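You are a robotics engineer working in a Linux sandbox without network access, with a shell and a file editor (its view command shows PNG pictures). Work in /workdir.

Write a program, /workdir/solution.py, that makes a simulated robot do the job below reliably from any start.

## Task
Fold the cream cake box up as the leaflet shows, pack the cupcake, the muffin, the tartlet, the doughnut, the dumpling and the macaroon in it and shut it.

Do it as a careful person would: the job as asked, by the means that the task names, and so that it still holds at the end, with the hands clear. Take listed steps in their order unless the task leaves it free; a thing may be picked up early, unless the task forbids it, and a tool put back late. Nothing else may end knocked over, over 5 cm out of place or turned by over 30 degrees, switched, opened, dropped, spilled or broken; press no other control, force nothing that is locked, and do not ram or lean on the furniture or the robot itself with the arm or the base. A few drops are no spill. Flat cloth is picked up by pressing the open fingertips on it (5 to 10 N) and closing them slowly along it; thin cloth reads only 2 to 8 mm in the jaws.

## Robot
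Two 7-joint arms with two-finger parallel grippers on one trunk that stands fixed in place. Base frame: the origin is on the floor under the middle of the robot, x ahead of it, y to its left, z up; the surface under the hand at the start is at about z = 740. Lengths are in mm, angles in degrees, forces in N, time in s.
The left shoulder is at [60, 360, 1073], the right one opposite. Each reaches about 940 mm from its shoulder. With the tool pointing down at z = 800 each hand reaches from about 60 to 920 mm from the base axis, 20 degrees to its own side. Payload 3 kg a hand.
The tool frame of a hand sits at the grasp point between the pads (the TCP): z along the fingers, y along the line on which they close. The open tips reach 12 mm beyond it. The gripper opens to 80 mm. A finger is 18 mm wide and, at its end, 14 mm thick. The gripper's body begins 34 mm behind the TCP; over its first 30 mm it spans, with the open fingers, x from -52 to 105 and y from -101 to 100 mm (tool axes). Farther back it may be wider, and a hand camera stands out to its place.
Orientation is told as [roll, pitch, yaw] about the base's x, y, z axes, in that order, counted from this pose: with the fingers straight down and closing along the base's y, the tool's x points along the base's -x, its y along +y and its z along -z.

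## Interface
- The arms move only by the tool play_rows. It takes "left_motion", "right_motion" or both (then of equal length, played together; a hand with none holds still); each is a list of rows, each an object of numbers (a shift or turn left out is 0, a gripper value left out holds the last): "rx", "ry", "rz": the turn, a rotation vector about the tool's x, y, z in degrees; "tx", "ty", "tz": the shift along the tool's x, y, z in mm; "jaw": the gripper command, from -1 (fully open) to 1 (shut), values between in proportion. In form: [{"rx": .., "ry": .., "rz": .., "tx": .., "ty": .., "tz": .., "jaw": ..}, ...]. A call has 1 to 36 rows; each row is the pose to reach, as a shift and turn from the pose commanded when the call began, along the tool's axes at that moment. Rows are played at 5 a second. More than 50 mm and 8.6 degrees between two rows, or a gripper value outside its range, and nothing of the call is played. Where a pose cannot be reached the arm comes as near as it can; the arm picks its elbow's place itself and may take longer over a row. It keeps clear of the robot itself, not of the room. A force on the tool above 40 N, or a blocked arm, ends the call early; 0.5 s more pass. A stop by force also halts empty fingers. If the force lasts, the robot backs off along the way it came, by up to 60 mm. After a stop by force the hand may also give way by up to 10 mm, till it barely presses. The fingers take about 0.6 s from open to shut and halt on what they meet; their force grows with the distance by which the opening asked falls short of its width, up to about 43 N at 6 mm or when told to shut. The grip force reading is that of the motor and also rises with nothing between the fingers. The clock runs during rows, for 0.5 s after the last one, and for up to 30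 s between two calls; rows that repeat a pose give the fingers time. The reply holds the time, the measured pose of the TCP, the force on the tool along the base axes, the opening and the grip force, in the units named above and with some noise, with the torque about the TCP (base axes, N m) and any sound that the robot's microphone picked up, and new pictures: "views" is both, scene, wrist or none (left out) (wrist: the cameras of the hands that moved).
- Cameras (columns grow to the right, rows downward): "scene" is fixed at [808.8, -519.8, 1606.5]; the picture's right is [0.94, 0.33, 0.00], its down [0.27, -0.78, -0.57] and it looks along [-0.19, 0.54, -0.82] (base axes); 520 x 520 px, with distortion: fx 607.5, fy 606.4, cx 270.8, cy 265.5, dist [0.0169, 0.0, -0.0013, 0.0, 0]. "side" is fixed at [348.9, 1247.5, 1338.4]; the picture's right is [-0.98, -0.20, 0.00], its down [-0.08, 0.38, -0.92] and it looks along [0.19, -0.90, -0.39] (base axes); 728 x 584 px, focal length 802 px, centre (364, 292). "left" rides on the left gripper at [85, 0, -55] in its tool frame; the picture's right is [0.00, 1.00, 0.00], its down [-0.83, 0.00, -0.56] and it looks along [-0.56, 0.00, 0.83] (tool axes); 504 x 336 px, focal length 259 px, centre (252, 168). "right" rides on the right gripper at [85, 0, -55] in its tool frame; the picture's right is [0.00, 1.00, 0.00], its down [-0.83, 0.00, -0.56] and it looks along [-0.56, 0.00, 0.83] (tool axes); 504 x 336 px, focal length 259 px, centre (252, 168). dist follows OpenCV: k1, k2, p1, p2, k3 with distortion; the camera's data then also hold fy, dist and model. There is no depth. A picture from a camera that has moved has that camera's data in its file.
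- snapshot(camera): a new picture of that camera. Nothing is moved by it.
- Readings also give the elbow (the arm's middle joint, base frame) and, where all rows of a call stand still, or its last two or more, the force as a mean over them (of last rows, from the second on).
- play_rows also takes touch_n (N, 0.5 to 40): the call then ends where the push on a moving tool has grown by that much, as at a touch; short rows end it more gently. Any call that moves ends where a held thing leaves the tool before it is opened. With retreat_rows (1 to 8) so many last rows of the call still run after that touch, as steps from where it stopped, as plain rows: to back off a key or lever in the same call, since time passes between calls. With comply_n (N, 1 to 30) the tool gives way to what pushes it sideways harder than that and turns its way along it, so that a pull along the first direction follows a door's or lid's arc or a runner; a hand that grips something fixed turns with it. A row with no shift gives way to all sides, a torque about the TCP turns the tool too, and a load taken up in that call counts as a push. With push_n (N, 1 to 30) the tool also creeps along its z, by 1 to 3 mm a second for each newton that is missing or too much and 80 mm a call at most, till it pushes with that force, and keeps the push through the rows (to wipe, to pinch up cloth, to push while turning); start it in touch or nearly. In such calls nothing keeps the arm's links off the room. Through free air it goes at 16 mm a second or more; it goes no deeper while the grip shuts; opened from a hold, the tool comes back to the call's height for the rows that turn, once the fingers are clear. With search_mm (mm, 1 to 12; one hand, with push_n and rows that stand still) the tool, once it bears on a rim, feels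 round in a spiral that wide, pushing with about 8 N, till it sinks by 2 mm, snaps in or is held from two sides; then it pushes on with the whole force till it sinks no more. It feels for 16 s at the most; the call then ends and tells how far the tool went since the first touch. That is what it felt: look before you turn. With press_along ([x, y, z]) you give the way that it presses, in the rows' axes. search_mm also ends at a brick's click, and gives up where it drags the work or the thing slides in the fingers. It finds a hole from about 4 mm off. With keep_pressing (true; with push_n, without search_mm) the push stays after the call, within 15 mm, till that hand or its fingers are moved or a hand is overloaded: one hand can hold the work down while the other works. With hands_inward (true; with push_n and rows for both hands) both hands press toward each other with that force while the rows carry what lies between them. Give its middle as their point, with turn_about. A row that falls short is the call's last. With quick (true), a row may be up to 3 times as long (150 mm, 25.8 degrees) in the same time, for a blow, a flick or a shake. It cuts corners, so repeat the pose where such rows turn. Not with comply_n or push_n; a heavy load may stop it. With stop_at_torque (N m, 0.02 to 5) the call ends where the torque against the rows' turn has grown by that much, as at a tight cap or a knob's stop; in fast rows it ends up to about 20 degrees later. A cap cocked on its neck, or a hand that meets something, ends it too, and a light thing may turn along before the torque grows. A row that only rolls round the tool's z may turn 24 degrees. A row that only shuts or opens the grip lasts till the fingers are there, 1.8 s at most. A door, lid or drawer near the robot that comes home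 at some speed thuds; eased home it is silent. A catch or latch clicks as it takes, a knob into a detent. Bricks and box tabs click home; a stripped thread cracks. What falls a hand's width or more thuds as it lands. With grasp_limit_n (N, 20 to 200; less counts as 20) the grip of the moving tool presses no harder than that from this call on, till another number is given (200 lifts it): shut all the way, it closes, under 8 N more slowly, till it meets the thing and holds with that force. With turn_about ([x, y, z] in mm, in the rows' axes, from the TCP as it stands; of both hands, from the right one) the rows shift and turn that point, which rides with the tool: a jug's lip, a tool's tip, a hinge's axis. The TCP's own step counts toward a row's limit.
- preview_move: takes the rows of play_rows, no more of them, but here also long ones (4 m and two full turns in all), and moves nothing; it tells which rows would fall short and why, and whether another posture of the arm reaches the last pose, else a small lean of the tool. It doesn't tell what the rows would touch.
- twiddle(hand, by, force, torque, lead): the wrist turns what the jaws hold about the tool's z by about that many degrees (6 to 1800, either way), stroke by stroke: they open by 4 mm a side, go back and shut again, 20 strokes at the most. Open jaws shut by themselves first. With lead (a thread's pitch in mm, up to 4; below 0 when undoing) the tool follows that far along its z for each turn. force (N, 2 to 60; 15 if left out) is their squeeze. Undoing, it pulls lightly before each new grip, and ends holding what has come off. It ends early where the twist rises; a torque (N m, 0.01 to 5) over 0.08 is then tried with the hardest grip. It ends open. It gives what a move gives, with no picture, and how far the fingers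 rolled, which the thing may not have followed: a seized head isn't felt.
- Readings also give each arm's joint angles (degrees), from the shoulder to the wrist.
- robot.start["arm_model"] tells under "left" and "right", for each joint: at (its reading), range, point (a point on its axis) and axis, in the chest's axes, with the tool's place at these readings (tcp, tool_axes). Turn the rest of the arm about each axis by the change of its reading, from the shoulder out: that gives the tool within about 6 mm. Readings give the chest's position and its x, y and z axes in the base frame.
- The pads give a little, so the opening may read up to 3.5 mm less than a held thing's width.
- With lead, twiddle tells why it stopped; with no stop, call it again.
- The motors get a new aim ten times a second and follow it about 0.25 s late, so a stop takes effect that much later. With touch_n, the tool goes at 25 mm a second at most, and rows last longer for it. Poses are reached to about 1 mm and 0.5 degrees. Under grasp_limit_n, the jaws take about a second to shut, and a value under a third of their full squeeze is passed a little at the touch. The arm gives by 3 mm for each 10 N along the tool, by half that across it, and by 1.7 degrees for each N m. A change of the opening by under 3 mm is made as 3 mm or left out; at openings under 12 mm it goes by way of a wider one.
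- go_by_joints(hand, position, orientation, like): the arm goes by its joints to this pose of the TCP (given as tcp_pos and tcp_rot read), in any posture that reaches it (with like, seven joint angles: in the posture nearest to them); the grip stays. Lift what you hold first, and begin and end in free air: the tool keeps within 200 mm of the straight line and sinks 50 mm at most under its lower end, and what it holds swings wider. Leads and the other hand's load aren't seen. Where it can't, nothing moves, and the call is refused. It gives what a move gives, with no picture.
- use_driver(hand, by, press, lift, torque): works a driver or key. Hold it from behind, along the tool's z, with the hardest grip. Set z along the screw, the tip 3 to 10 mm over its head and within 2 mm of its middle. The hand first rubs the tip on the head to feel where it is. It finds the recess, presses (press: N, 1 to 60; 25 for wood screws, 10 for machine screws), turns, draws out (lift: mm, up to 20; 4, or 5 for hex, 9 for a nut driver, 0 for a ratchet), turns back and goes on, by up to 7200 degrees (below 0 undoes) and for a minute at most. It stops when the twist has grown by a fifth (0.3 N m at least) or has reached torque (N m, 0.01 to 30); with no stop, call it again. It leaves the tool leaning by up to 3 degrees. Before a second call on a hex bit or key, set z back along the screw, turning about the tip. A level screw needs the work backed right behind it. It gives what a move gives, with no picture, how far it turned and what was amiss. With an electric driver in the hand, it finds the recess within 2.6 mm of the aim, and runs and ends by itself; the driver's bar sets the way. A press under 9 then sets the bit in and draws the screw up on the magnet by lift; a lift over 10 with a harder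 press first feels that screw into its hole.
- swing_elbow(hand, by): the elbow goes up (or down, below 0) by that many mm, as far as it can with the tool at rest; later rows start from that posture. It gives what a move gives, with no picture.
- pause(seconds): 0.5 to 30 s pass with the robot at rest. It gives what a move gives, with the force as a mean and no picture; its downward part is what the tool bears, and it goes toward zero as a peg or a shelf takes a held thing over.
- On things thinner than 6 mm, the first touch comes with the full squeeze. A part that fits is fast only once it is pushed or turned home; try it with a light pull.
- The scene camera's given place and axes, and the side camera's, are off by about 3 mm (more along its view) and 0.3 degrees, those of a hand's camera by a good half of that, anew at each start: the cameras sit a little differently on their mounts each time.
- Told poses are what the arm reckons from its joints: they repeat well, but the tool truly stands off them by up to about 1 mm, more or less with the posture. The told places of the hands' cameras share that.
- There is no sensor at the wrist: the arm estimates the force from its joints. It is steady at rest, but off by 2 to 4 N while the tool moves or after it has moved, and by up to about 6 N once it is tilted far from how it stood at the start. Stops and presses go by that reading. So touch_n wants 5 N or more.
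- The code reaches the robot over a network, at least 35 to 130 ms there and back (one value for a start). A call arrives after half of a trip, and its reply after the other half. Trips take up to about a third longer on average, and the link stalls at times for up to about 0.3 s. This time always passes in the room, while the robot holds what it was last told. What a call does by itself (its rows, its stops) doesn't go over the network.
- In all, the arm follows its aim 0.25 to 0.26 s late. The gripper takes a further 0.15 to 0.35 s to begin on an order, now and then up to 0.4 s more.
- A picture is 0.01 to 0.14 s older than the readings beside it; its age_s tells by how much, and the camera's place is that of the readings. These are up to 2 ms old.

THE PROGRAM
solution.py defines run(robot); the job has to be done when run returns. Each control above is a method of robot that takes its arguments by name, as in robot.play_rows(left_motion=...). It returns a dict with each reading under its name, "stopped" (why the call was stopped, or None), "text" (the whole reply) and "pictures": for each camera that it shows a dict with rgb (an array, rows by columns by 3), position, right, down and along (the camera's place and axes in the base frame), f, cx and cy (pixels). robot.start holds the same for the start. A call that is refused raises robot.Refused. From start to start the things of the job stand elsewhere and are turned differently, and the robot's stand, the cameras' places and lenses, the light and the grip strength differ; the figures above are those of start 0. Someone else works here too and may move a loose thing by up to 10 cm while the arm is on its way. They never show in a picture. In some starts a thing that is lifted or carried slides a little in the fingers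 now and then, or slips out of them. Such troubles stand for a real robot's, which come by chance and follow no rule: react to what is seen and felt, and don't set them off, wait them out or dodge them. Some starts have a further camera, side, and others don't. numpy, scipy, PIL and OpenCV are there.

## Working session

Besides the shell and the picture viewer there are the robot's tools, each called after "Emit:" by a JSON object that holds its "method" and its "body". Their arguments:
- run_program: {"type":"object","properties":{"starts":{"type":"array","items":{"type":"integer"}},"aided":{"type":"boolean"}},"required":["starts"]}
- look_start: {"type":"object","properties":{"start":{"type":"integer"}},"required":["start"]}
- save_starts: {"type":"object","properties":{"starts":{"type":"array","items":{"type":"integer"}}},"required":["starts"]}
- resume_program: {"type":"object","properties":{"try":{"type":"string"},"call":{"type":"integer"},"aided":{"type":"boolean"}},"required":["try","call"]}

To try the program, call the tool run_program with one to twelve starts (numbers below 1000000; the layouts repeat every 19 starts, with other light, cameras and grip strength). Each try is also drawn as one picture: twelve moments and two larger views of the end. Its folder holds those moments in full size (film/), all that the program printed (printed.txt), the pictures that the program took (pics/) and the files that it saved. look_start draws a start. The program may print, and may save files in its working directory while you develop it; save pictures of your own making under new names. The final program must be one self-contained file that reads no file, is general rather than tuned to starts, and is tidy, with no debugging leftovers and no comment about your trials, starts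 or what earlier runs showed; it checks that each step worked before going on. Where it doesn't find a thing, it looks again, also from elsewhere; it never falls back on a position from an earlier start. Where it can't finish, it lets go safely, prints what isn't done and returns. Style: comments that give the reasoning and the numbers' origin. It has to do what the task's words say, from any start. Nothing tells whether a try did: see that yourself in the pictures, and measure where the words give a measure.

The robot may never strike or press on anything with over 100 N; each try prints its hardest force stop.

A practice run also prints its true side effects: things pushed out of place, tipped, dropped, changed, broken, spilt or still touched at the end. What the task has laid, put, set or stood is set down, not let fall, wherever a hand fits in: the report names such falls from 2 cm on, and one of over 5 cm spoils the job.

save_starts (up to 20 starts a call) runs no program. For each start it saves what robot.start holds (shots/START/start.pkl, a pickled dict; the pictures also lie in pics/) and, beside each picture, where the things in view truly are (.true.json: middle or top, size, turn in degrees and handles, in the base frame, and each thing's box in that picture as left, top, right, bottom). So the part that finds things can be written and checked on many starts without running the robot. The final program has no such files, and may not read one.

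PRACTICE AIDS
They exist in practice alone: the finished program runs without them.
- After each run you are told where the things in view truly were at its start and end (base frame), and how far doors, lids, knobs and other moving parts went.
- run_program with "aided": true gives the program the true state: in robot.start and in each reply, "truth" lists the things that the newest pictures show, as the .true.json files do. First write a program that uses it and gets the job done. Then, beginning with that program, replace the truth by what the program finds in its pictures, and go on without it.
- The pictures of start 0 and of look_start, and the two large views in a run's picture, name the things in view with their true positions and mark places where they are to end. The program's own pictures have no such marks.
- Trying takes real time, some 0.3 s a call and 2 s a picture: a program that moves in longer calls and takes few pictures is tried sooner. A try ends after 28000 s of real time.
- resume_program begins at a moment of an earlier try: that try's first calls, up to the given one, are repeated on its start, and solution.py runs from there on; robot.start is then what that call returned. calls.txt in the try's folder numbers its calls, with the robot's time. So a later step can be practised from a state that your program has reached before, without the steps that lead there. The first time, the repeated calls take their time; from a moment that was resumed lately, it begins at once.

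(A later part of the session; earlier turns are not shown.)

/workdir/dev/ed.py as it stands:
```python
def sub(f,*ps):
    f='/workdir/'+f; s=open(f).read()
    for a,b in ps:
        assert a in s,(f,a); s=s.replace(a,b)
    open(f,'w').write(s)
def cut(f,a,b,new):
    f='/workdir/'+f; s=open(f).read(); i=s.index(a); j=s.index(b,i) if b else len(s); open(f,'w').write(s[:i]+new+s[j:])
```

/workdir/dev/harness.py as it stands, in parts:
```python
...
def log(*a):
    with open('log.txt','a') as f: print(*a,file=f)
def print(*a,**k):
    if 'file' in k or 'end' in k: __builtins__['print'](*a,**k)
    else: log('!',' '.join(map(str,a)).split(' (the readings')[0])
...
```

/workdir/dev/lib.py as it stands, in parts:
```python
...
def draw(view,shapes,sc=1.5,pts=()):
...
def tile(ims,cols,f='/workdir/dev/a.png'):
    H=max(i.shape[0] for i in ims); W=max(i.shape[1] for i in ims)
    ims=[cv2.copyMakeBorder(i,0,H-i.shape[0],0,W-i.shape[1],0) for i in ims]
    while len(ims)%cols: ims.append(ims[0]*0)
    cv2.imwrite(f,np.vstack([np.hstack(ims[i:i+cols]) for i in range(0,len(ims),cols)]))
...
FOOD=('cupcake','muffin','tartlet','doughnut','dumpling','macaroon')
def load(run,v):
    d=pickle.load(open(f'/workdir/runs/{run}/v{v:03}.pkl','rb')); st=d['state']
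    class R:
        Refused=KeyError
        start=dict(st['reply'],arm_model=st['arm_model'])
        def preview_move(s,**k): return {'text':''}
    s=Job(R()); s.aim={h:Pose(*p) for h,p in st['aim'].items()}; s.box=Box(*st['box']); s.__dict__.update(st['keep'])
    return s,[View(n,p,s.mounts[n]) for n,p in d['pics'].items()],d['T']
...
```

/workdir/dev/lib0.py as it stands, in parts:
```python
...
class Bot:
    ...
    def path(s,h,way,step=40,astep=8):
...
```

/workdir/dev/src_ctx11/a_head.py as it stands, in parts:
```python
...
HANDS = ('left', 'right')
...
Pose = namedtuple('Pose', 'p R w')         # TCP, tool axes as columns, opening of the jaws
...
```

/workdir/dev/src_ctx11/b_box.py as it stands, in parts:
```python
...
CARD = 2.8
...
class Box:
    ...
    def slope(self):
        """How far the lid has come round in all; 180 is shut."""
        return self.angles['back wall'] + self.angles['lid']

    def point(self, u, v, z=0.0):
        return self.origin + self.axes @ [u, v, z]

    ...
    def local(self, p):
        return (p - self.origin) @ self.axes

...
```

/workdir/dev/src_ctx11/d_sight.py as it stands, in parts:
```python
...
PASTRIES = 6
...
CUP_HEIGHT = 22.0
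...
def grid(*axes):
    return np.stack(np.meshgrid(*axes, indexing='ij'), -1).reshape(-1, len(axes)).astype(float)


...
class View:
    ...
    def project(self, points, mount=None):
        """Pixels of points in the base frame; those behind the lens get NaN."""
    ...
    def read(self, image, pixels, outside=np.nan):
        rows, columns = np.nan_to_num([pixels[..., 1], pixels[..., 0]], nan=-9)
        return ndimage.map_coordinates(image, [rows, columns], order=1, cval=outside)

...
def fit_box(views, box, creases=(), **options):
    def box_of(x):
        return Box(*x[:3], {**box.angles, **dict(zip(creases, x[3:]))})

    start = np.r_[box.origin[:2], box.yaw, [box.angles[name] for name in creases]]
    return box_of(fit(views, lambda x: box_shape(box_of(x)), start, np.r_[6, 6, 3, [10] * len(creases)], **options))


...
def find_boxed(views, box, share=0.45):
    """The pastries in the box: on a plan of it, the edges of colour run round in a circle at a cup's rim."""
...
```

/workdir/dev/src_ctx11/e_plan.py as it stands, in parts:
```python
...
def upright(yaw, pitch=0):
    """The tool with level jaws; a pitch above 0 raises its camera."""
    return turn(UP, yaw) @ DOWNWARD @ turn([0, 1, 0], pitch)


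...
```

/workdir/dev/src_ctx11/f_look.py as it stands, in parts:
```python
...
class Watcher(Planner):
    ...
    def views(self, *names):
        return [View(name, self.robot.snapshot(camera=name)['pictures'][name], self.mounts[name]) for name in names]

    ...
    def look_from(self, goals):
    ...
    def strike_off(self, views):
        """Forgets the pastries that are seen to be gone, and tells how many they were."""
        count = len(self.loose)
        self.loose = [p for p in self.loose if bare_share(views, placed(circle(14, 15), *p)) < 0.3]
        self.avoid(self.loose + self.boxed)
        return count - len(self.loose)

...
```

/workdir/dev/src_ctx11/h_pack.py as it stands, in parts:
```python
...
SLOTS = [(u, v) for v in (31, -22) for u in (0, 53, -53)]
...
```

```bash
cd /workdir && cat src/d_sight.py src/f_look.py
```

```text
# ---------------------------------------------------------------------------- seeing
# Everything is found by its silhouette against the green table. A shape is a list of convex
# parts, each given by its corners; a placing is x, y and yaw.
PASTRIES = 6
CUP = 23.0             # radius of the pastries' paper cups at their rim
CUP_HEIGHT = 22.0
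# How far a camera may sit from where it is said to: mm and degrees, in its own axes.
MOUNT_SPREAD = {True: [1.7, 1.7, 2.5, 0.17, 0.17, 0.17], False: [3, 3, 6, 0.3, 0.3, 0.3]}


def circle(radius, z, count=24):
    c, s = cos_sin(np.arange(count) * 360 / count)
    return np.c_[radius * c, radius * s, np.full(count, z)]


def placed(points, x, y, yaw=0.0):
    return points @ turn(UP, yaw).T + [x, y, TABLE]


def grid(*axes):
    return np.stack(np.meshgrid(*axes, indexing='ij'), -1).reshape(-1, len(axes)).astype(float)


def board(rise, across):
    """Points on the leaflet, which leans back from the middle of its foot."""
    rise, across = grid(rise, across).T
    return np.c_[rise * 153, across * 212.5, rise * 265]


def box_shape(box):
    parts = [(name, panel.outline) for name, panel in PANELS.items()] + [('inner wall', tab) for tab in TABS]
    return [box.place(name, np.vstack([outline, outline]), np.repeat([0, CARD], len(outline))) for name, outline in parts]


def pastry_shape(x, y):
    return [placed(np.vstack([circle(17.5, 0), circle(CUP, CUP_HEIGHT), circle(12, 27)]), x, y)]


class View:
    """A picture with its camera, and which of its pixels show the table."""

    def __init__(self, name, picture, mount):
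        self.name, self.picture, self.mount = name, picture, mount
        self.axes = np.array([picture[k] for k in ('right', 'down', 'along')], float)
        self.rgb = cv2.GaussianBlur(np.asarray(picture['rgb'], np.float32), (0, 0), 0.7) + 2
        red, green, blue = np.moveaxis(self.rgb, 2, 0)
        # Each camera has its own colour cast, so the table's tint is taken from the picture. On the
        # log scale of green over red, white things lie 0.25 below it and the table's shadows 0.08.
        tint, warmth = np.log(green / red), np.log(green / blue)
        likely = (tint + warmth > 0.36) & (tint > 0.05) & (green > 25)
        usual = [np.median(x[likely]) if likely.mean() > 0.02 else 0.2 for x in (tint, warmth)]
        table = (tint > usual[0] - 0.12) & (abs(warmth - usual[1]) < 0.35) & (green > 18)
        # Green icing that is blurred into its white cup has the same tint, but is half as bright again.
        table &= green < 1.3 * np.percentile(np.r_[green[table], 255], 90)
        self.table = cv2.medianBlur(table.astype(np.uint8), 3).astype(np.float32)
        # About 0 on card in any light, and linear in a blend of colours, so blur doesn't shift its steps.
        self.greenness = green - np.exp(usual[0] - 0.28) * red

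    def project(self, points, mount=None):
        """Pixels of points in the base frame; those behind the lens get NaN."""
        mount = self.mount if mount is None else mount
        d = ((points - self.picture['position']) @ self.axes.T - mount[:3]) @ turn(mount[3:], np.linalg.norm(mount[3:]))
        depth = np.where(d[..., 2] > 15, d[..., 2], np.nan)
        x, y = d[..., 0] / depth, d[..., 1] / depth
        if self.picture.get('dist') is not None:
            k1, k2, p1, p2, k3 = self.picture['dist']
            r = np.minimum(x * x + y * y, 1)
            grow = 1 + r * (k1 + r * (k2 + r * k3)) + 2 * (p1 * y + p2 * x)
            x, y = x * grow + p2 * r, y * grow + p1 * r
        f = self.picture['f']
        return np.stack([f * x + self.picture['cx'], (self.picture.get('fy') or f) * y + self.picture['cy']], -1) - 0.5

    def read(self, image, pixels, outside=np.nan):
        rows, columns = np.nan_to_num([pixels[..., 1], pixels[..., 0]], nan=-9)
        return ndimage.map_coordinates(image, [rows, columns], order=1, cval=outside)

    def silhouette(self, shape, pixels):
        """Points round a shape, as mixes of two corners each and as pixels, and a step outward from each
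        of them. That step is a pixel, or 0.75 mm for what is close to the lens."""
        cover, edges = np.zeros(self.table.shape, np.float32), [np.zeros((0, 2), int)]
        for part in np.split(np.arange(len(pixels)), np.cumsum([len(part) for part in shape])[:-1]):
            if np.isfinite(pixels[part]).all():
                hull = part[cv2.convexHull(pixels[part].astype(np.float32), returnPoints=False).ravel()]
                cv2.fillConvexPoly(cover, np.round(8 * pixels[hull]).astype(np.int32), 1, shift=3)
                edges.append(np.c_[hull, np.roll(hull, -1)])
        edges = np.vstack(edges)
        along = pixels[edges[:, 1]] - pixels[edges[:, 0]]
        lengths = np.linalg.norm(along, axis=1)
        ends = np.cumsum(lengths)
        way = np.arange(1, lengths.sum(), 3.0)
        i = np.searchsorted(ends, way)
        mix = np.zeros((len(i), len(pixels)))
        share = (ends[i] - way) / lengths[i]
        mix[np.arange(len(i))[:, None], edges[i]] = np.c_[share, 1 - share]
        depth = (mix @ np.vstack(shape) - self.picture['position']) @ self.axes[2]
        outward = along[i, ::-1] * [1, -1] * (np.maximum(1, 0.75 * self.picture['f'] / depth) / lengths[i])[:, None]
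        points = mix @ np.nan_to_num(pixels)
        free = self.read(cover, points + 2.5 * outward) < 0.1
        return mix[free], points[free], outward[free]

    def edges(self, points, outward, reach):
        """How far from each point a thing gives way to the table; NaN if it doesn't within that reach."""
        steps = np.arange(-reach - 2, reach + 2.1, 0.5)
        table = self.read(self.table, points[:, None] + steps[:, None] * outward[:, None])
        found = (table[:, :-8] < 0.3) & (table[:, 3:-5] < 0.5) & (table[:, 4:-4] >= 0.5) & (table[:, 8:] > 0.7)
        nearest = steps[4:-4][np.argmin(np.where(found, abs(steps[4:-4]), 99), axis=1)]
        steps = nearest[:, None] + np.arange(-2.5, 2, 0.5)
        slope = np.diff(self.read(self.greenness, points[:, None] + steps[..., None] * outward[:, None]))
        weight = np.maximum(slope, 0.01) ** 2
        return np.where(found.any(1), (weight * (steps[:, 1:] - 0.25)).sum(1) / weight.sum(1), np.nan)

    def verdict(self, shape, reach=2):
        """At how many points of a shape's silhouette there is an edge, and at how many there is bare table."""
        _, points, outward = self.silhouette(shape, self.project(np.vstack(shape)))
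        near = np.nan_to_num(1 - (self.edges(points, outward, reach) / (reach + 1)) ** 2)
        return np.array([near.sum(), (self.read(self.table, points - reach * outward) > 0.5).sum()])


def agreement(views, shape, reach=2):
    return sum(view.verdict(shape, reach) for view in views) @ [1, -1]


def borne_out(views, shape, reach=4):
    edges, bare = sum(view.verdict(shape, reach) for view in views)
    return bare <= 0.15 * edges


def fit(views, shape_of, start, spread, reaches=(10, 7, 4, 3, 3), mounts=False):
    """Adjusts the numbers that make a shape, each known to about `spread`, till its silhouette lies on the
    pictures' edges. With `mounts` the cameras' seats are adjusted too."""
    cameras = {view.name: view.mount for view in views} if mounts else {}
    count = len(start)
    spread = np.concatenate([spread] + [MOUNT_SPREAD[name in HANDS] for name in cameras])
    x = np.concatenate([start, *cameras.values()])
    start = np.r_[start, np.zeros(6 * len(cameras))]
    shape = shape_of(x[:count])

    def pixels_of(x):
        corners, seats = np.vstack(shape_of(x[:count])), dict(zip(cameras, x[count:].reshape(-1, 6)))
        return np.array([view.project(corners, seats.get(view.name)) for view in views])

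    for reach in reaches:
        pixels = pixels_of(x)
        slopes = np.nan_to_num(np.stack([pixels_of(x + 0.01 * step) - pixels for step in np.eye(len(x))], -1) / 0.01)
        A, b = [np.diag(1 / spread)], [(start - x) / spread]
        for view, corners, slope in zip(views, pixels, slopes):
            mix, points, outward = view.silhouette(shape, corners)
            off = view.edges(points, outward, reach)
            # Neighbouring points err alike, so each counts little; far ones may be some other thing's edge.
            weight = np.nan_to_num(0.7 / np.sqrt(1 + (3 * off / reach) ** 2))
            A.append(np.einsum('nk,nkp,n->np', outward, np.tensordot(mix, slope, 1), weight / (outward ** 2).sum(1)))
            b.append(np.nan_to_num(off) * weight)
        x = x + np.linalg.lstsq(np.vstack(A), np.concatenate(b), rcond=None)[0]
    for mount, seat in zip(cameras.values(), x[count:].reshape(-1, 6)):
        mount[:] = seat
    return x[:count]


def search(views, inside, outside, around, span, strictness=1):
    """The placing near `around` that puts the inside points off the table's green and the outside ones on it."""
    points = np.vstack([inside, outside])
    sign = np.r_[np.full(len(inside), -strictness / len(inside)), np.full(len(outside), 1 / len(outside))]
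    step = np.array([20.0, 20.0, 8.0])
    for _ in range(3):
        xs, ys, yaws = (middle + s * np.arange(-np.ceil(w / s), np.ceil(w / s) + 1) for middle, w, s in zip(around, span, step))
        shifts = grid(xs, ys, [0])[:, None]
        scores = sum(np.array([view.read(soft, view.project(placed(points, 0, 0, yaw) + shifts), 0) @ sign for yaw in yaws])
                     for view in views for soft in [cv2.GaussianBlur(view.table, (0, 0), step[0] / 5)])
        k, i = np.unravel_index(np.argmax(scores), scores.shape)
        around, span, step = np.r_[shifts[i, 0, :2], yaws[k]], 1.5 * step, step / 2.5
    return around


def search_box(views, box, span):
    home = Box(0, 0, 0, box.angles)
    inside, outside, footprint = [], [], []
    for name, panel in PANELS.items():
        rim = along_outline(panel.outline, 40)
        outward = np.sign(rim - panel.outline.mean(0))
        inside.append(home.place(name, rim - 5 * outward))
        outside.append(home.place(name, rim + 9 * outward))
        footprint.append(home.place(name, panel.outline)[:, :2].astype(np.float32))
    outside = [p for p in np.vstack(outside) if all(cv2.pointPolygonTest(f, tuple(p[:2]), True) < -4 for f in footprint)]
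    placing = search(views, np.vstack(inside) - home.origin, outside - home.origin, [*box.origin[:2], box.yaw], span)
    return Box(*placing, box.angles)


def fit_box(views, box, creases=(), **options):
    def box_of(x):
        return Box(*x[:3], {**box.angles, **dict(zip(creases, x[3:]))})

    start = np.r_[box.origin[:2], box.yaw, [box.angles[name] for name in creases]]
    return box_of(fit(views, lambda x: box_shape(box_of(x)), start, np.r_[6, 6, 3, [10] * len(creases)], **options))


def ear_angle(views, box, name):
    """A folded ear has card behind it, but its cut edge shows as a thin dark line."""
    outline = PANELS[name].outline
    rim = along_outline(outline, 3)
    rim = rim[(abs(rim[:, 0]) > abs(outline[:, 0]).min() + 4) & (abs(rim[:, 1]) > abs(outline[:, 1]).min() + 12)]
    angles = np.arange(24, 106, 1.5)       # outside this range lie the edges of its neighbours
    points = np.array([box.bent({name: angle}).place(name, rim) for angle in angles])
    score = 0
    for view in views:
        light = np.log(view.rgb[..., 1])
        lines = cv2.morphologyEx(light, cv2.MORPH_BLACKHAT, np.ones((5, 5), np.uint8))
        score = score + np.minimum(view.read(lines, view.project(points), 0), 0.15).mean(1)
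    score = ndimage.gaussian_filter1d(score, 1.5)
    # If the silhouette says that the ear is still open, only a clear line overrules it: stray ones reach 0.03.
    return angles[np.argmax(score)] if box.angles[name] >= 25 or score.max() - np.median(score) > 0.04 else box.angles[name]


def find_leaflet(views, box):
    face = board(np.linspace(0.04, 0.96, 5), np.linspace(-0.95, 0.95, 9))
    around = np.vstack([grid([-10], np.linspace(-200, 200, 12), [0]), grid([0, 30, 60], [-222, 222], [0])])
    placing = search(views, face, around, [*box.origin[:2] + [250, 0], 0], (200, 400, 48), 4)
    return fit(views, lambda x: [placed(board([0, 1], [-1, 1]), *x)], placing, [10, 10, 4])


def plan_view(view, z):
    """Where a picture shows table, drawn as a plan at that height, on the points of PLAN."""
    return view.read(view.table, view.project(PLAN + UP * (TABLE + z)), 0)


PLAN_STEP = 4
PLAN = grid(np.arange(150, 1150, PLAN_STEP), np.arange(-700, 900, PLAN_STEP), [0]).reshape(250, 400, 3)


def find_table(views):
    """The outline of the table top, as far as it is seen."""
    seen = np.max([ndimage.binary_opening(plan_view(view, 0) > 0.5, iterations=4) for view in views], 0)
    labels = ndimage.label(ndimage.binary_dilation(seen, iterations=8))[0] * seen
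    top = PLAN[labels == 1 + np.argmax(np.bincount(labels.ravel(), minlength=2)[1:])]
    return cv2.convexHull(top[:, :2].astype(np.float32))[:, 0]


def find_pastries(views, taken, known, vacant):
    """Round things of a cup's size with table all round them, the surest first, away from the points `taken`
    by other things. Those `known` from before needn't be in sight; spots once found `vacant` need more proof."""
    radius = np.hypot(*(np.mgrid[-8:9, -8:9] * PLAN_STEP))
    masks = [mask / mask.sum() for mask in (radius <= CUP - 10, (radius >= CUP + 2) & (radius <= CUP + 8))]
    votes = [weight * np.exp(-(np.linalg.norm(PLAN[..., :2] - p, axis=2) / width) ** 2)
             for spots, weight, width in ((known, 0.55, 10), (vacant, -0.4, 25)) for p in spots]
    for view in views:
        # A cup hides the table both from its foot's height and from its rim's.
        table = np.maximum(plan_view(view, 0), plan_view(view, CUP_HEIGHT))
        disc, ring = (cv2.filter2D(table, -1, mask, borderType=cv2.BORDER_CONSTANT) for mask in masks)
        # A corner of something large leaves 55 % of the ring free. A camera that sees bare table
        # within speaks against the spot; one whose sight is barred says nothing.
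        votes.append(np.maximum(ring - 0.55, 0) / 0.45 - 3 * disc)
    score, found = np.sum(votes, 0), []
    while score.max() > 0.2 and len(found) < PASTRIES:
        p = PLAN[np.unravel_index(np.argmax(score), score.shape)]
        if np.linalg.norm((taken - p)[:, :2], axis=1).min() > CUP - 5:
            found.append(p[:2])
        score[np.linalg.norm(PLAN - p, axis=2) < 1.7 * CUP] = 0
    return found


def find_boxed(views, box, share=0.45):
    """The pastries in the box: on a plan of it, the edges of colour run round in a circle at a cup's rim."""
    plan = grid(np.arange(-110, 111), np.arange(-90, 91), [CARD + CUP_HEIGHT]).reshape(221, 181, 3) @ box.axes.T + box.origin
    spokes = grid(np.arange(-24, 25), np.arange(-24, 25)).reshape(49, 49, 2) @ [1, 1j]
    ring, scores = (abs(abs(spokes) - 21) < 2) * np.exp(-2j * np.angle(spokes)), []
    for view in views:
        colour = np.log([view.read(channel, view.project(plan)) for channel in np.moveaxis(view.rgb, 2, 0)])
        along_u, along_v = np.nan_to_num(np.gradient(ndimage.gaussian_filter(colour, (0, 1, 1)), axis=(1, 2)))
        run = ((along_u + 1j * along_v) ** 2).sum(0)       # squared, a step up and a step down count alike
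        scores.append(signal.fftconvolve(run / (abs(run) + 0.001), ring / abs(ring).sum(), 'same').real)
    score, found = (np.mean(scores, 0) + np.max(scores, 0)) / 2, []
    while score.max() > share:             # creases and shadows make up less than a third of a circle
        found.append(plan[np.unravel_index(np.argmax(score), score.shape)][:2])
        score[np.linalg.norm(plan[..., :2] - found[-1], axis=2) < 1.7 * CUP] = 0
    return found[:PASTRIES]


def bare_share(views, points):
    """The largest share of these points through which one camera sees the table."""
    return max(view.read(view.table, view.project(points), 0).mean() for view in views)

# ---------------------------------------------------------------------------- keeping track
CAMERAS = ('scene',) + HANDS               # the side camera isn't always there


class Watcher(Planner):
    """Looks where everything is and how far the creases are folded."""

    def __init__(self, robot):
        super().__init__(robot)
        self.mounts = {name: np.zeros(6) for name in CAMERAS}
        self.table = None
        self.leaflet = np.zeros((0, 3))
        self.loose = []                     # pastries on the table
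        self.boxed = []                     # pastries in the box
        self.vacant = []                    # where a hand has gone for one in vain
        self.guesses = []                   # what the last stroke may have made of the creases
        self.doubted = None                 # the box as it was thought to lie at the last alarm
        self.holder = None

    def views(self, *names):
        return [View(name, self.robot.snapshot(camera=name)['pictures'][name], self.mounts[name]) for name in names]

    def let_go(self):
        for hand in HANDS:
            if 0 < self.aim[hand].w < 24:   # a stroke was cut short while it pinched the card
                self.move(hand, [self.aim[hand]._replace(w=34)] * 4)
        if self.holder:
            hand, self.holder = self.holder.hand, None
            here = self.pose(hand)._replace(w=self.aim[hand].w)
            self.move(hand, [here, shifted(here, 8 * UP)], 4)

    def look_from(self, goals):
        legs = self.legs(goals) or self.legs(goals, pinch=9) or self.legs(goals, pinch=20)
        if legs is None:
            self.unwind()
            raise Setback('the arms were in a tangle')
        self.follow(legs)
        self.wait(0.5)
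        for hand in goals:
            self.reckon_anew(hand)
        return self.views('scene', *goals)

    def look_out(self):
        """Both hands draw back over the ends of the box and look along it, so that no camera's sight is barred."""
        self.let_go()
        middle = self.box.point(0, 30, 300 if self.box.angles['back wall'] > 30 else 235)
        return self.look_from({'left': Pose(middle + [0, 200, 0], upright(-90), 80),
                               'right': Pose(middle + [0, -230, 0], upright(90), 80)})

    def look_round(self, reach):
        """Pictures from high up, `reach` mm ahead of the shoulders, that take in the whole table."""
        return self.look_from({hand: Pose(np.array([arm.shoulder[0] + reach, 0.8 * arm.shoulder[1], TABLE + 330]), upright(0), 80)
                               for hand, arm in self.arms.items()})

    def survey(self):
        """Finds everything. The flat blank also serves as a target that shows how the cameras sit."""
        def blank_in(views):
            # From afar, the blank's two ends look much alike.
            both = [fit_box(views, search_box(views, Box(570, 100, yaw), (280, 400, 88))) for yaw in (0, 180)]
            return max(both, key=lambda box: agreement(views, box_shape(box), 4))

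        views = [View(name, self.robot.start['pictures'][name], self.mounts[name]) for name in CAMERAS]
        self.box = blank_in(views)
        self.note_leaflet(views)
        views = views[1:] + self.look_round(300)[1:] + self.look_out()
        self.box = fit_box(views, blank_in(views), mounts=True)
        if not borne_out(views, box_shape(self.box)):
            raise Setback('the blank is not to be seen')
        self.note_leaflet(views)
        self.table = find_table(views)
        self.note_pastries(views)

    def note_leaflet(self, views):
        self.things = self.leaflet = placed(board(np.linspace(0, 1, 16), np.linspace(-1, 1, 22)), *find_leaflet(views, self.box))

    def pastries_in(self, views):
        card = [self.box.place(name, k * along_outline(panel.outline, 10) + (1 - k) * panel.outline.mean(0))
                for name, panel in PANELS.items() for k in (1, 0.7, 0.4, 0.1)]
        return find_pastries(views, np.vstack(card + [self.leaflet]), self.loose, self.vacant)

    def note_pastries(self, views):
        self.loose = self.pastries_in(views)[:PASTRIES - len(self.boxed)]
        self.avoid(self.loose + self.boxed)

    def strike_off(self, views):
        """Forgets the pastries that are seen to be gone, and tells how many they were."""
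        count = len(self.loose)
        self.loose = [p for p in self.loose if bare_share(views, placed(circle(14, 15), *p)) < 0.3]
        self.avoid(self.loose + self.boxed)
        return count - len(self.loose)

    def avoid(self, pastries):
        self.things = np.vstack([self.leaflet] + [pastry_shape(*p)[0] for p in pastries])

    def look(self):
        """Brings all that is known up to date after a stroke."""
        def shape_at(box):
            best = max((box.bent(guess) for guess in self.guesses + [{}]), key=lambda b: agreement(views, box_shape(b), 6))
            return fit_box(views, best, [name for name, angle in best.angles.items()
                                         if name in moved and ('ear' not in name or angle < 25)])

        moved = {name for guess in self.guesses for name in guess}
        moved |= {PANELS[name].parent for name in moved if 'ear' in name}
        views = self.look_out()
        afresh = fit_box(views, search_box(views, self.box, (160, 160, 48)))
        box = max((shape_at(shape_at(x)) for x in (self.box, afresh)), key=lambda x: agreement(views, box_shape(x), 3))
        if not borne_out(views, box_shape(box)):
            raise Setback('the box is not to be made out')
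        ears = {name for guess in self.guesses for name, angle in guess.items() if 'ear' in name and angle >= 25}
        self.box = box.bent({name: ear_angle(views[1:], box, name) for name in ears})
        if box.angles['front wall'] > 80:
            # The wall stays up only with the inner wall tucked down, which also sets the sides and front ears.
            self.box = self.box.bent(TRAY)
            if box.slope() < 60 or len(self.boxed) < PASTRIES:
                self.boxed = find_boxed(views[1:], box)
        self.guesses = []
        self.strike_off(views)
        # Seen at a slant, anything tall may pass for a pastry, so missing ones are sought from above.
        for reach in (300, 480):
            if len(self.loose + self.boxed) < PASTRIES:
                views += self.look_round(reach)
                self.note_pastries(views)
        if self.box.slope() > 160:
            self.look_along_lid()

    def look_along_lid(self):
        """From above, a lid that is a finger's width ajar looks shut. From low behind, it then tops the front wall."""
        views = self.look_from({'left': Pose(self.box.point(0, 230, 100), upright(self.box.yaw - 90, -20), 80)})[1:]
        boxes = [self.box.bent({'back wall': 88, 'lid': lid, 'lid flap': 85}) for lid in range(70, 95)]
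        scores = np.array([agreement(views, box_shape(box)) for box in boxes])
        self.box = boxes[np.flatnonzero(scores > scores.max() - 8)[-1]]

    def confirm(self, *hands):
        """A last, close look before a hand sets to work, in case the box has been moved meanwhile."""
        def shift(box):
            return np.linalg.norm(box.bent(self.box.angles).rim() - self.box.rim(), axis=1).max()

        views = self.views('scene', *hands)
        box = fit_box(views, self.box)
        # The arms hide much of the box, so this look may be 10 mm off, or mislead altogether. It is
        # not heeded if the full look after its last alarm has found the box in its old place.
        misleading, self.doubted = self.doubted and shift(self.doubted) < 5, None
        if not misleading and (shift(box) > 12 or not borne_out(views, box_shape(box), 7)):
            self.doubted = self.box
            raise Setback('the box seems to have been moved')
        return views
```

```bash
cd /workdir && cat > dev/t.py <<'E'
exec(open('/workdir/dev/lib.py').read())
ims=[]
for v in (65,71):
    s,V,T=load('138_start237',v)
    print(v,[x.name for x in V], {k:np.round(T[k]['centre']) for k in T if k in FOOD} if isinstance(T,dict) else T)
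    for x in V:
        if x.name!='scene': ims.append(draw(x,[],1.4))
    print([ (np.round(s.box.local(np.r_[p,740])[:2])) for sh in (0.45,0.35,0.25) for p in find_boxed(V[1:],s.box,sh)])
tile(ims,2)
E
python3 dev/t.py
```

```text
65 ['scene', 'left', 'right'] {'cupcake': array([536., -37., 754.]), 'muffin': array([455., -47., 755.]), 'tartlet': array([ 660., -173.,  752.]), 'doughnut': array([452.,  59., 754.]), 'dumpling': array([669., -23., 755.]), 'macaroon': array([542., 258., 758.])}
[array([-0., 39.])]
71 ['scene', 'left', 'right'] {'cupcake': array([536., -37., 754.]), 'muffin': array([455., -47., 755.]), 'tartlet': array([ 660., -173.,  752.]), 'doughnut': array([540., 255., 808.]), 'dumpling': array([669., -23., 755.]), 'macaroon': array([542., 258., 758.])}
[array([41., 12.]), array([41., 12.]), array([-4., 24.]), array([32., 76.]), array([-66.,  74.])]
```

View /workdir/dev/a.png

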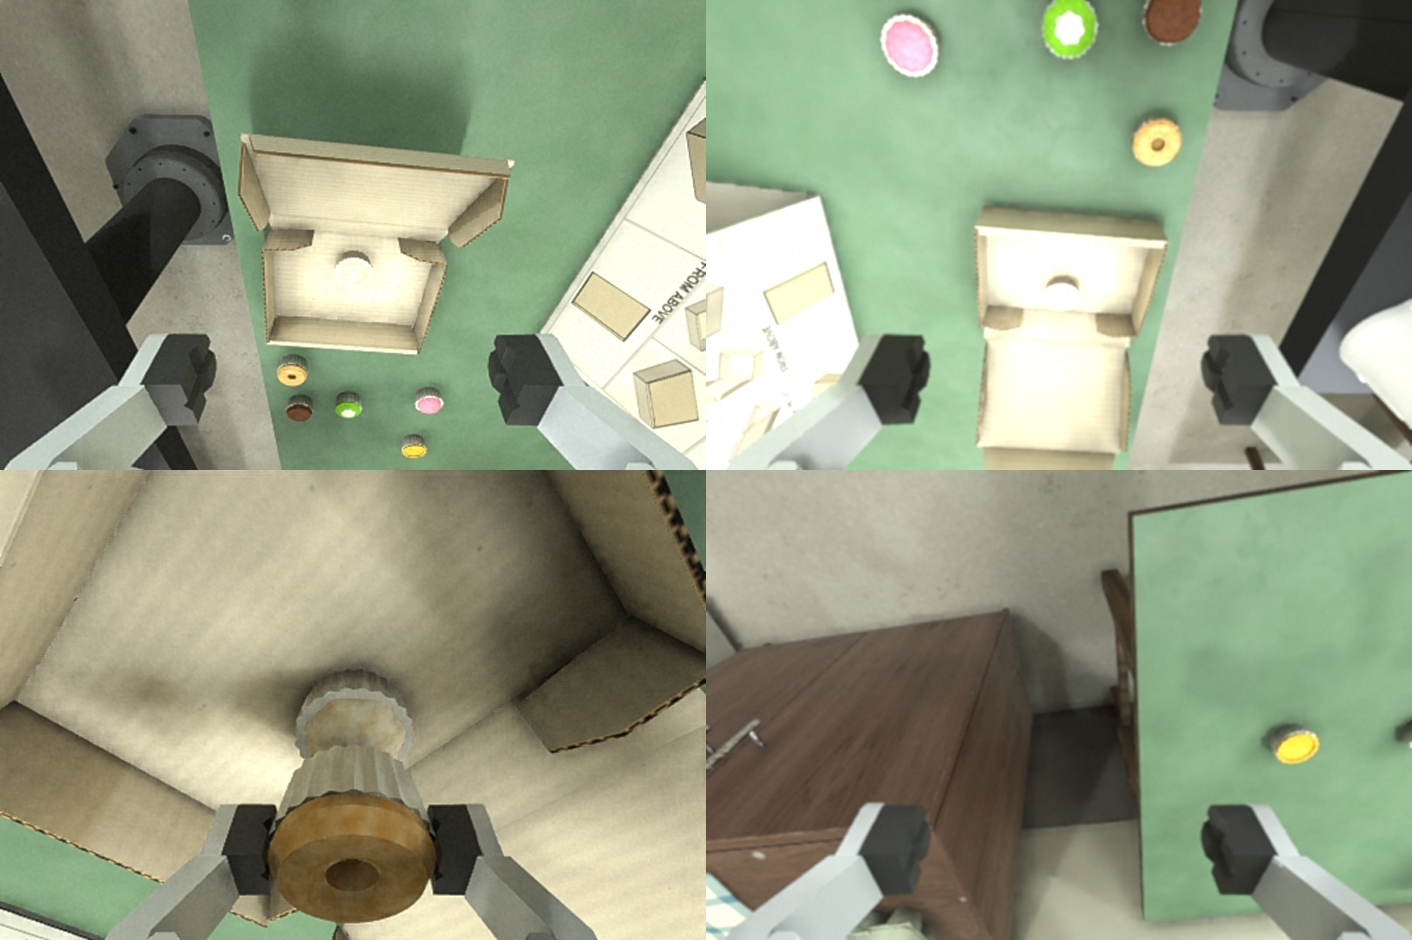

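```bash
cd /workdir && cat dev/harness.py | head -120; cat dev/y1.py
```

```text
# ---- dev harness
import pickle, time
np.set_printoptions(suppress=True, linewidth=200, precision=1)
KEEP=('mounts','table','leaflet','loose','boxed','things','guesses','clicks','vacant','lockings')
FOOD=('cupcake','muffin','tartlet','doughnut','dumpling','macaroon')
SHORT=lambda k:''.join(w[0] for w in k.split()).upper() if ' ' in k else k
def log(*a):
    with open('log.txt','a') as f: print(*a,file=f)
def print(*a,**k):
    if 'file' in k or 'end' in k: __builtins__['print'](*a,**k)
    else: log('!',' '.join(map(str,a)).split(' (the readings')[0])
class Dev(Job):
    def __init__(s,robot):
        if 'arm_model' not in robot.start: robot.start['arm_model']=STATE['arm_model']
        super().__init__(robot); s.marks=[]; s.t0=time.time(); s.T={}; s.nl=0; s.shown=[]
        if STATE:
            s.aim={h:Pose(*p) for h,p in STATE['aim'].items()}; s.box=Box(*STATE['box']); s.__dict__.update(STATE['keep'])
            h=STATE['holder']; s.holder=h and Option(h[0],[Pose(*h[1])],0,h[2])
    def state(s,name=''):
        h=s.holder
        return pickle.loads(pickle.dumps(dict(name=name,t=s.reply['time_s'],aim={k:tuple(v) for k,v in s.aim.items()},box=s.box and (*s.box.origin[:2],s.box.yaw,s.box.angles),keep={k:getattr(s,k) for k in KEEP},holder=h and (h.hand,tuple(h.poses[0]),h.how),arm_model=s.robot.start['arm_model'],reply={k:v for k,v in s.reply.items() if k not in('pictures','truth')})))
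    def mark(s,name):
        s.marks.append(s.state(name)); pickle.dump(s.marks,open('marks.pkl','wb'))
    def views(s,*names):
        out=[]; s.T={}
        for n in names:
            r=s.robot.snapshot(camera=n); t=r.get('truth') or []; t=t if isinstance(t,list) else t['things']
            s.T.update({x['name'].replace('cream cake box ',''):x for x in t}); out.append(View(n,r['pictures'][n],s.mounts[n]))
        s.nl+=1; pickle.dump(dict(pics={v.name:v.picture for v in out},T=s.T,state=s.state()),open(f'v{s.nl:03}.pkl','wb'))
        return out
    def errors(s):
        T=s.T; o=''
        if 'cream cake box' in T:
            b=T['cream cake box']; e=np.r_[-s.box.local(np.r_[b['centre'][:2],740])[:2],s.box.yaw-b['yaw']]
            if abs(e).max()>2.8 or b['tilt']: o+=f" POSE ERR {e} tilt {b['tilt']}"
        bad={SHORT(k):(round(s.box.angles[k]),t['now']) for k,t in T.items() if 'now' in t and abs(t['now']-s.box.angles[k])>(4 if 'ear' not in k and k not in FRONT[1:] else 9)}
        P=s.loose+s.boxed; pe=[(f,round(min([np.linalg.norm(p-T[f]['centre'][:2]) for p in P]+[999]))) for f in FOOD if f in T]
        pe=[x for x in pe if x[1]>15]
        return o+(f' ANG ERR {bad}' if bad else '')+(f' FOOD ERR {pe}' if pe else '')
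    def confirm(s,*h):
        b=s.box; v=super().confirm(*h); log(' confirm v%d'%s.nl,b.local(s.box.origin)[:2],round(s.box.yaw-b.yaw,1),s.errors()); return v
    def survey(s):
        super().survey(); print('survey',s.box.origin[:2],round(s.box.yaw,1),len(s.loose),s.errors()); s.mark('survey')
    def attempt(s,stroke,*a):
        b=s.box; tag=stroke.__name__+' '+' '.join(SHORT(x) for x in a if isinstance(x,str)); log('==',len(s.marks),tag)
        super().attempt(stroke,*a)
        ch=' '.join(f'{SHORT(k)}={v:.0f}' for k,v in s.box.angles.items() if abs(v-b.angles[k])>2.5); mv=np.r_[b.local(s.box.origin)[:2],s.box.yaw-b.yaw]
        line=f"{len(s.marks)} {tag} t{s.reply['time_s']:.0f} v{s.nl}: {ch}"+(f' moved {mv.round()}' if abs(mv).max()>3 else '')+(f' food {len(s.loose)}+{len(s.boxed)}' if len(s.loose)!=6 else '')+s.errors()
        log(line,'real',round(time.time()-s.t0)); s.mark(tag)
    def play(s,rows,step=45,**k):
        try: super().play(rows,step,**k)
        finally:
            for h in rows:
                p=s.pose(h); F=s.force(h)
                if s.box and (np.linalg.norm(F)>4.5 or p.p[2]<790): log(' ',h[0],s.reply['time_s'],s.box.local(p.p),'e',(p.p-rows[h][-1].p)@s.box.axes,'F',F@s.box.axes,'w',p.w,s.reply[h+'_grip_force'],'| oF',s.force(OTHER[h])@s.box.axes)
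    def take(s,reply,moved=()):
        ex=[l for l in reply['text'].split('\n') if l and not l.startswith(('time_s','left_','right_','chest','stops so','left joints','right joints'))]
        if ex: log('  TXT',str(ex)[:400])
        super().take(reply,moved)
    def rehearse(s,legs):
        rb=s.robot; txt=[]
        class W:
            Refused=rb.Refused
            def preview_move(_,**k):
                try: r=rb.preview_move(**k)
                except rb.Refused as e: txt.append(str(e)); raise
                txt.append(str(len(next(iter(k.values()))))+' rows '+r['text'].replace('\n',' ').replace('the arm would meet','').replace('would fall short','')); return r
        s.robot=W()
        try: ok=super().rehearse(legs)
        finally: s.robot=rb
        d=lambda h,p:(h[0],s.box.local(p.p).round().astype(int).tolist(),round(s.arms[h].yaw(p)-s.box.yaw),round(np.degrees(np.arcsin(p.R[2,0]))))
        if not ok: log('  (rehearsal failed)',[d(h,w[-1]) for h,w in legs[-2:]],txt[0][:260])
        return ok
    def set_up(s,*a):
        t=time.process_time(); c=super().set_up(*a)
        d=lambda o:(o.hand,round(s.arms[o.hand].yaw(o.poses[0])-s.box.yaw),round(np.degrees(np.arcsin(o.poses[0].R[2,0]))))
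        log('  PAIR',d(c),s.box.local(c.poses[0].p).round(),'hold',d(s.holder),s.holder.how,round(time.process_time()-t,1),'s cpu')
        return c
    def grip_lightly(s,h,p):
        super().grip_lightly(h,p); T=s.T; f=min([f for f in FOOD if f in T],key=lambda f:np.linalg.norm(p.p[:2]-T[f]['centre'][:2]),default=None)
        log('  GRIP',f,h,f and ((p.p-T[f]['centre'])@p.R)[:2],round(np.degrees(np.arcsin(p.R[2,0]))),s.aim[h].w,s.pose(h).w,s.reply[h+'_grip_force'])
    def reckon_anew(s,h):
        a=s.aim[h]; super().reckon_anew(h)
        if a is not s.aim[h]: log('  RECKON',h,s.aim[h].p-a.p,round(57*abs(s.aim[h].R-a.R).max(),1))
    def see(s,*cams,tag=''):
        T={}
        for n in cams:
            t=s.robot.snapshot(camera=n).get('truth') or []; T.update({SHORT(x['name'].replace('cream cake box ','')):round(x['now']) for x in t if 'now' in x})
        old=s.__dict__.setdefault('seen',{}); h=cams[0]; p=s.pose(h)
        print(tag,s.box.local(p.p).round()[1 if abs(s.box.local(p.p)[0])<25 else 0:],'F',(s.force(h)@s.box.axes).round(),'w',p.w,' '.join(f'{k}={v}' for k,v in T.items() if old.get(k,0)!=v)); old.update(T)
def run(robot):
    d=Dev(robot)
    try:
        if not STATE: d.keep_looking(d.survey)
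        d.fold_up(); d.pack(); d.shut()
    except Unfinished as e: print('UNFINISHED',e)
```

```bash
cd /workdir && cat > dev/boxed.py <<'E'
exec(open('/workdir/dev/lib.py').read())
import os,re
from multiprocessing import Pool
def scores(views,box):
    plan = grid(np.arange(-110, 111), np.arange(-90, 91), [CARD + CUP_HEIGHT]).reshape(221, 181, 3) @ box.axes.T + box.origin
    spokes = grid(np.arange(-24, 25), np.arange(-24, 25)).reshape(49, 49, 2) @ [1, 1j]
    ring, S, sat = (abs(abs(spokes) - 21) < 2) * np.exp(-2j * np.angle(spokes)), [], []
    for view in views:
        c=np.array([view.read(channel, view.project(plan)) for channel in np.moveaxis(view.rgb, 2, 0)])
        colour = np.log(c)
        along_u, along_v = np.nan_to_num(np.gradient(ndimage.gaussian_filter(colour, (0, 1, 1)), axis=(1, 2)))
        run = ((along_u + 1j * along_v) ** 2).sum(0)
        S.append(signal.fftconvolve(run / (abs(run) + 0.001), ring / abs(ring).sum(), 'same').real)
        sat.append((c[:,30:-30,40:-40].min(0)>245).mean())
    return plan,(np.mean(S, 0) + np.max(S, 0)) / 2,sat
def one(run):
    out=[]
    for f in sorted(glob.glob(f'/workdir/runs/{run}/v*.pkl')):
        v=int(f[-7:-4])
        try: s,V,T=load(run,v)
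        except Exception as e: continue
        if len(V)!=3 or not 28<s.box.slope()<60: continue
        if any(abs(s.aim[h].p[2]-1040)>3 or s.aim[h].w<79 for h in HANDS): continue
        b=T['cream cake box']; 
        box=fit_box(V,s.box)
        plan,sc,sat=scores(V[1:],box)
        P={k:np.array(T[k]['centre']) for k in FOOD if k in T and (abs(box.local(np.array(T[k]['centre']))[:2])<[99,76]).all()}
        d=lambda p:np.linalg.norm(plan[...,:2]-p[:2],axis=2)
        tr={k:sc[d(p)<12].max() for k,p in P.items()}
        free=np.ones(sc.shape,bool)
        for p in P.values(): free&=d(p)>39
        slots=[box.point(*q) for q in SLOTS]; sl=[sc[d(q)<10].max() for q in slots if all(np.linalg.norm(q[:2]-p[:2])>30 for p in P.values())]
        out.append((v,tr,sc[free].max(),max(sl+[0]),max(sat)))
    return out
runs=sorted(os.path.basename(d) for g in sys.argv[1:] for d in glob.glob(f'/workdir/runs/{g}_*'))
with Pool(2) as Q: R=Q.map(one,runs)
for run,r in zip(runs,R):
    if not r: continue
    lo=sorted((round(float(s),2),k,v) for v,tr,*_ in r for k,s in tr.items())[:2]
    print(run,len(r),'low',lo,'phantom %.2f slot %.2f sat %.2f'%tuple(max(x[i] for x in r) for i in (2,3,4)))
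E
time python3 dev/boxed.py 138; ls runs | sed 's/_start.*//' | uniq -c | tail -42 | awk '{printf "%s:%s ",$2,$1}'
```

```text
138_start229 8 low [(0.58, 'dumpling', 86), (0.59, 'dumpling', 55)] phantom 0.28 slot 0.21 sat 0.00
138_start231 7 low [(0.56, 'dumpling', 82), (0.59, 'dumpling', 55)] phantom 0.29 slot 0.20 sat 0.02
138_start233 7 low [(0.54, 'muffin', 80), (0.59, 'cupcake', 80)] phantom 0.35 slot 0.20 sat 0.00
138_start234 9 low [(0.58, 'doughnut', 102), (0.59, 'muffin', 102)] phantom 0.29 slot 0.25 sat 0.01
138_start235 8 low [(0.57, 'muffin', 86), (0.61, 'dumpling', 86)] phantom 0.29 slot 0.28 sat 0.01
138_start237 18 low [(0.27, 'cupcake', 175), (0.28, 'cupcake', 163)] phantom 0.34 slot 0.22 sat 0.69
138_start239 7 low [(0.58, 'cupcake', 80), (0.6, 'macaroon', 80)] phantom 0.26 slot 0.20 sat 0.00
138_start242 7 low [(0.55, 'dumpling', 82), (0.58, 'doughnut', 82)] phantom 0.32 slot 0.20 sat 0.01
138_start243 7 low [(0.57, 'macaroon', 74), (0.57, 'muffin', 74)] phantom 0.32 slot 0.21 sat 0.02
138_start244 7 low [(0.52, 'dumpling', 78), (0.55, 'muffin', 78)] phantom 0.28 slot 0.23 sat 0.01
138_start245 8 low [(0.58, 'muffin', 85), (0.59, 'cupcake', 85)] phantom 0.32 slot 0.19 sat 0.26
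138_start246 7 low [(0.58, 'cupcake', 80), (0.58, 'muffin', 80)] phantom 0.31 slot 0.18 sat 0.00
097:1 098:1 099:1 100:1 101:1 102:1 103:4 104:1 105:6 106:1 107:1 108:1 109:1 110:1 111:1 112:8 113:1 114:2 115:1 116:1 117:1 118:1 119:1 120:1 121:1 122:1 123:1 124:8 125:10 126:2 127:1 128:1 129:1 130:1 131:1 132:1 133:1 134:10 135:1 136:1 137:1 138:12 
real	0m13.665s
user	0m22.336s
sys	0m1.337s
```

```bash
cd /workdir && cp -r src dev/src_ctx12 && cat > dev/e.py <<'E'
exec(open('/workdir/dev/ed.py').read())
sub('src/f_look.py',("""        self.strike_off(views)
        # Seen at a slant,""","""        self.strike_off(views)
        if len(self.loose + self.boxed) < PASTRIES and 25 < box.slope() < 60:
            # In bright light the floor glares so that a pale pastry is lost on it. A hand close above shades it.
            close = self.look_from({'left': Pose(box.point(0, 0, 100), upright(box.yaw - 90), 80)})
            self.boxed = find_boxed(views[1:] + close[1:], box)
        # Seen at a slant,"""))
E
python3 dev/e.py; cat dev/multi.py; python3 dev/multi.py "138_start237 29 d.pack();d.shut()"
```

```text
# multi.py "run mark step;step" ... : one dev build that serves several resumes (picked by the robot's time)
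import sys,glob,pickle,base64,os
src=''.join(open(f).read() for f in sorted(glob.glob('/workdir/src/[a-y]_*.py'))); A=[]
for a in sys.argv[1:]:
    r,m,steps=a.split(' ',2); d=f'/workdir/runs/{r}'
    st=pickle.load(open(d+'/v%03d.pkl'%int(m[1:]),'rb'))['state'] if m[0]=='v' else pickle.load(open(d+'/marks.pkl','rb'))[int(m)]
    n=[l.split()[0] for l in open(d+'/calls.txt') if l.split()[0].isdigit() and float(l.split()[1])<=st['t']+0.051 and 'snapshot' not in l and 'preview' not in l]
    print('resume',r,'call',n[-1],st['name']); A.append((st,steps.split(';')))
s='\nimport pickle,base64\nALL=pickle.loads(base64.b64decode(%r))\n'%base64.b64encode(pickle.dumps(A))
extra=open('/workdir/dev/extra.py').read() if os.path.exists('/workdir/dev/extra.py') else ''
open('/workdir/solution.py','w').write(src+s+open('/workdir/dev/harness.py').read()+extra+'''
def run(robot):
    global STATE
    STATE,steps=min(ALL,key=lambda a:abs(a[0]['t']-robot.start['time_s']))
    d=Dev(robot)
    for step in steps:
        try: eval(step,dict(globals(),d=d))
        except (Unfinished,Setback) as e: print('UNFINISHED',e)
''')
resume 138_start237 call 828 raise_lid 
```

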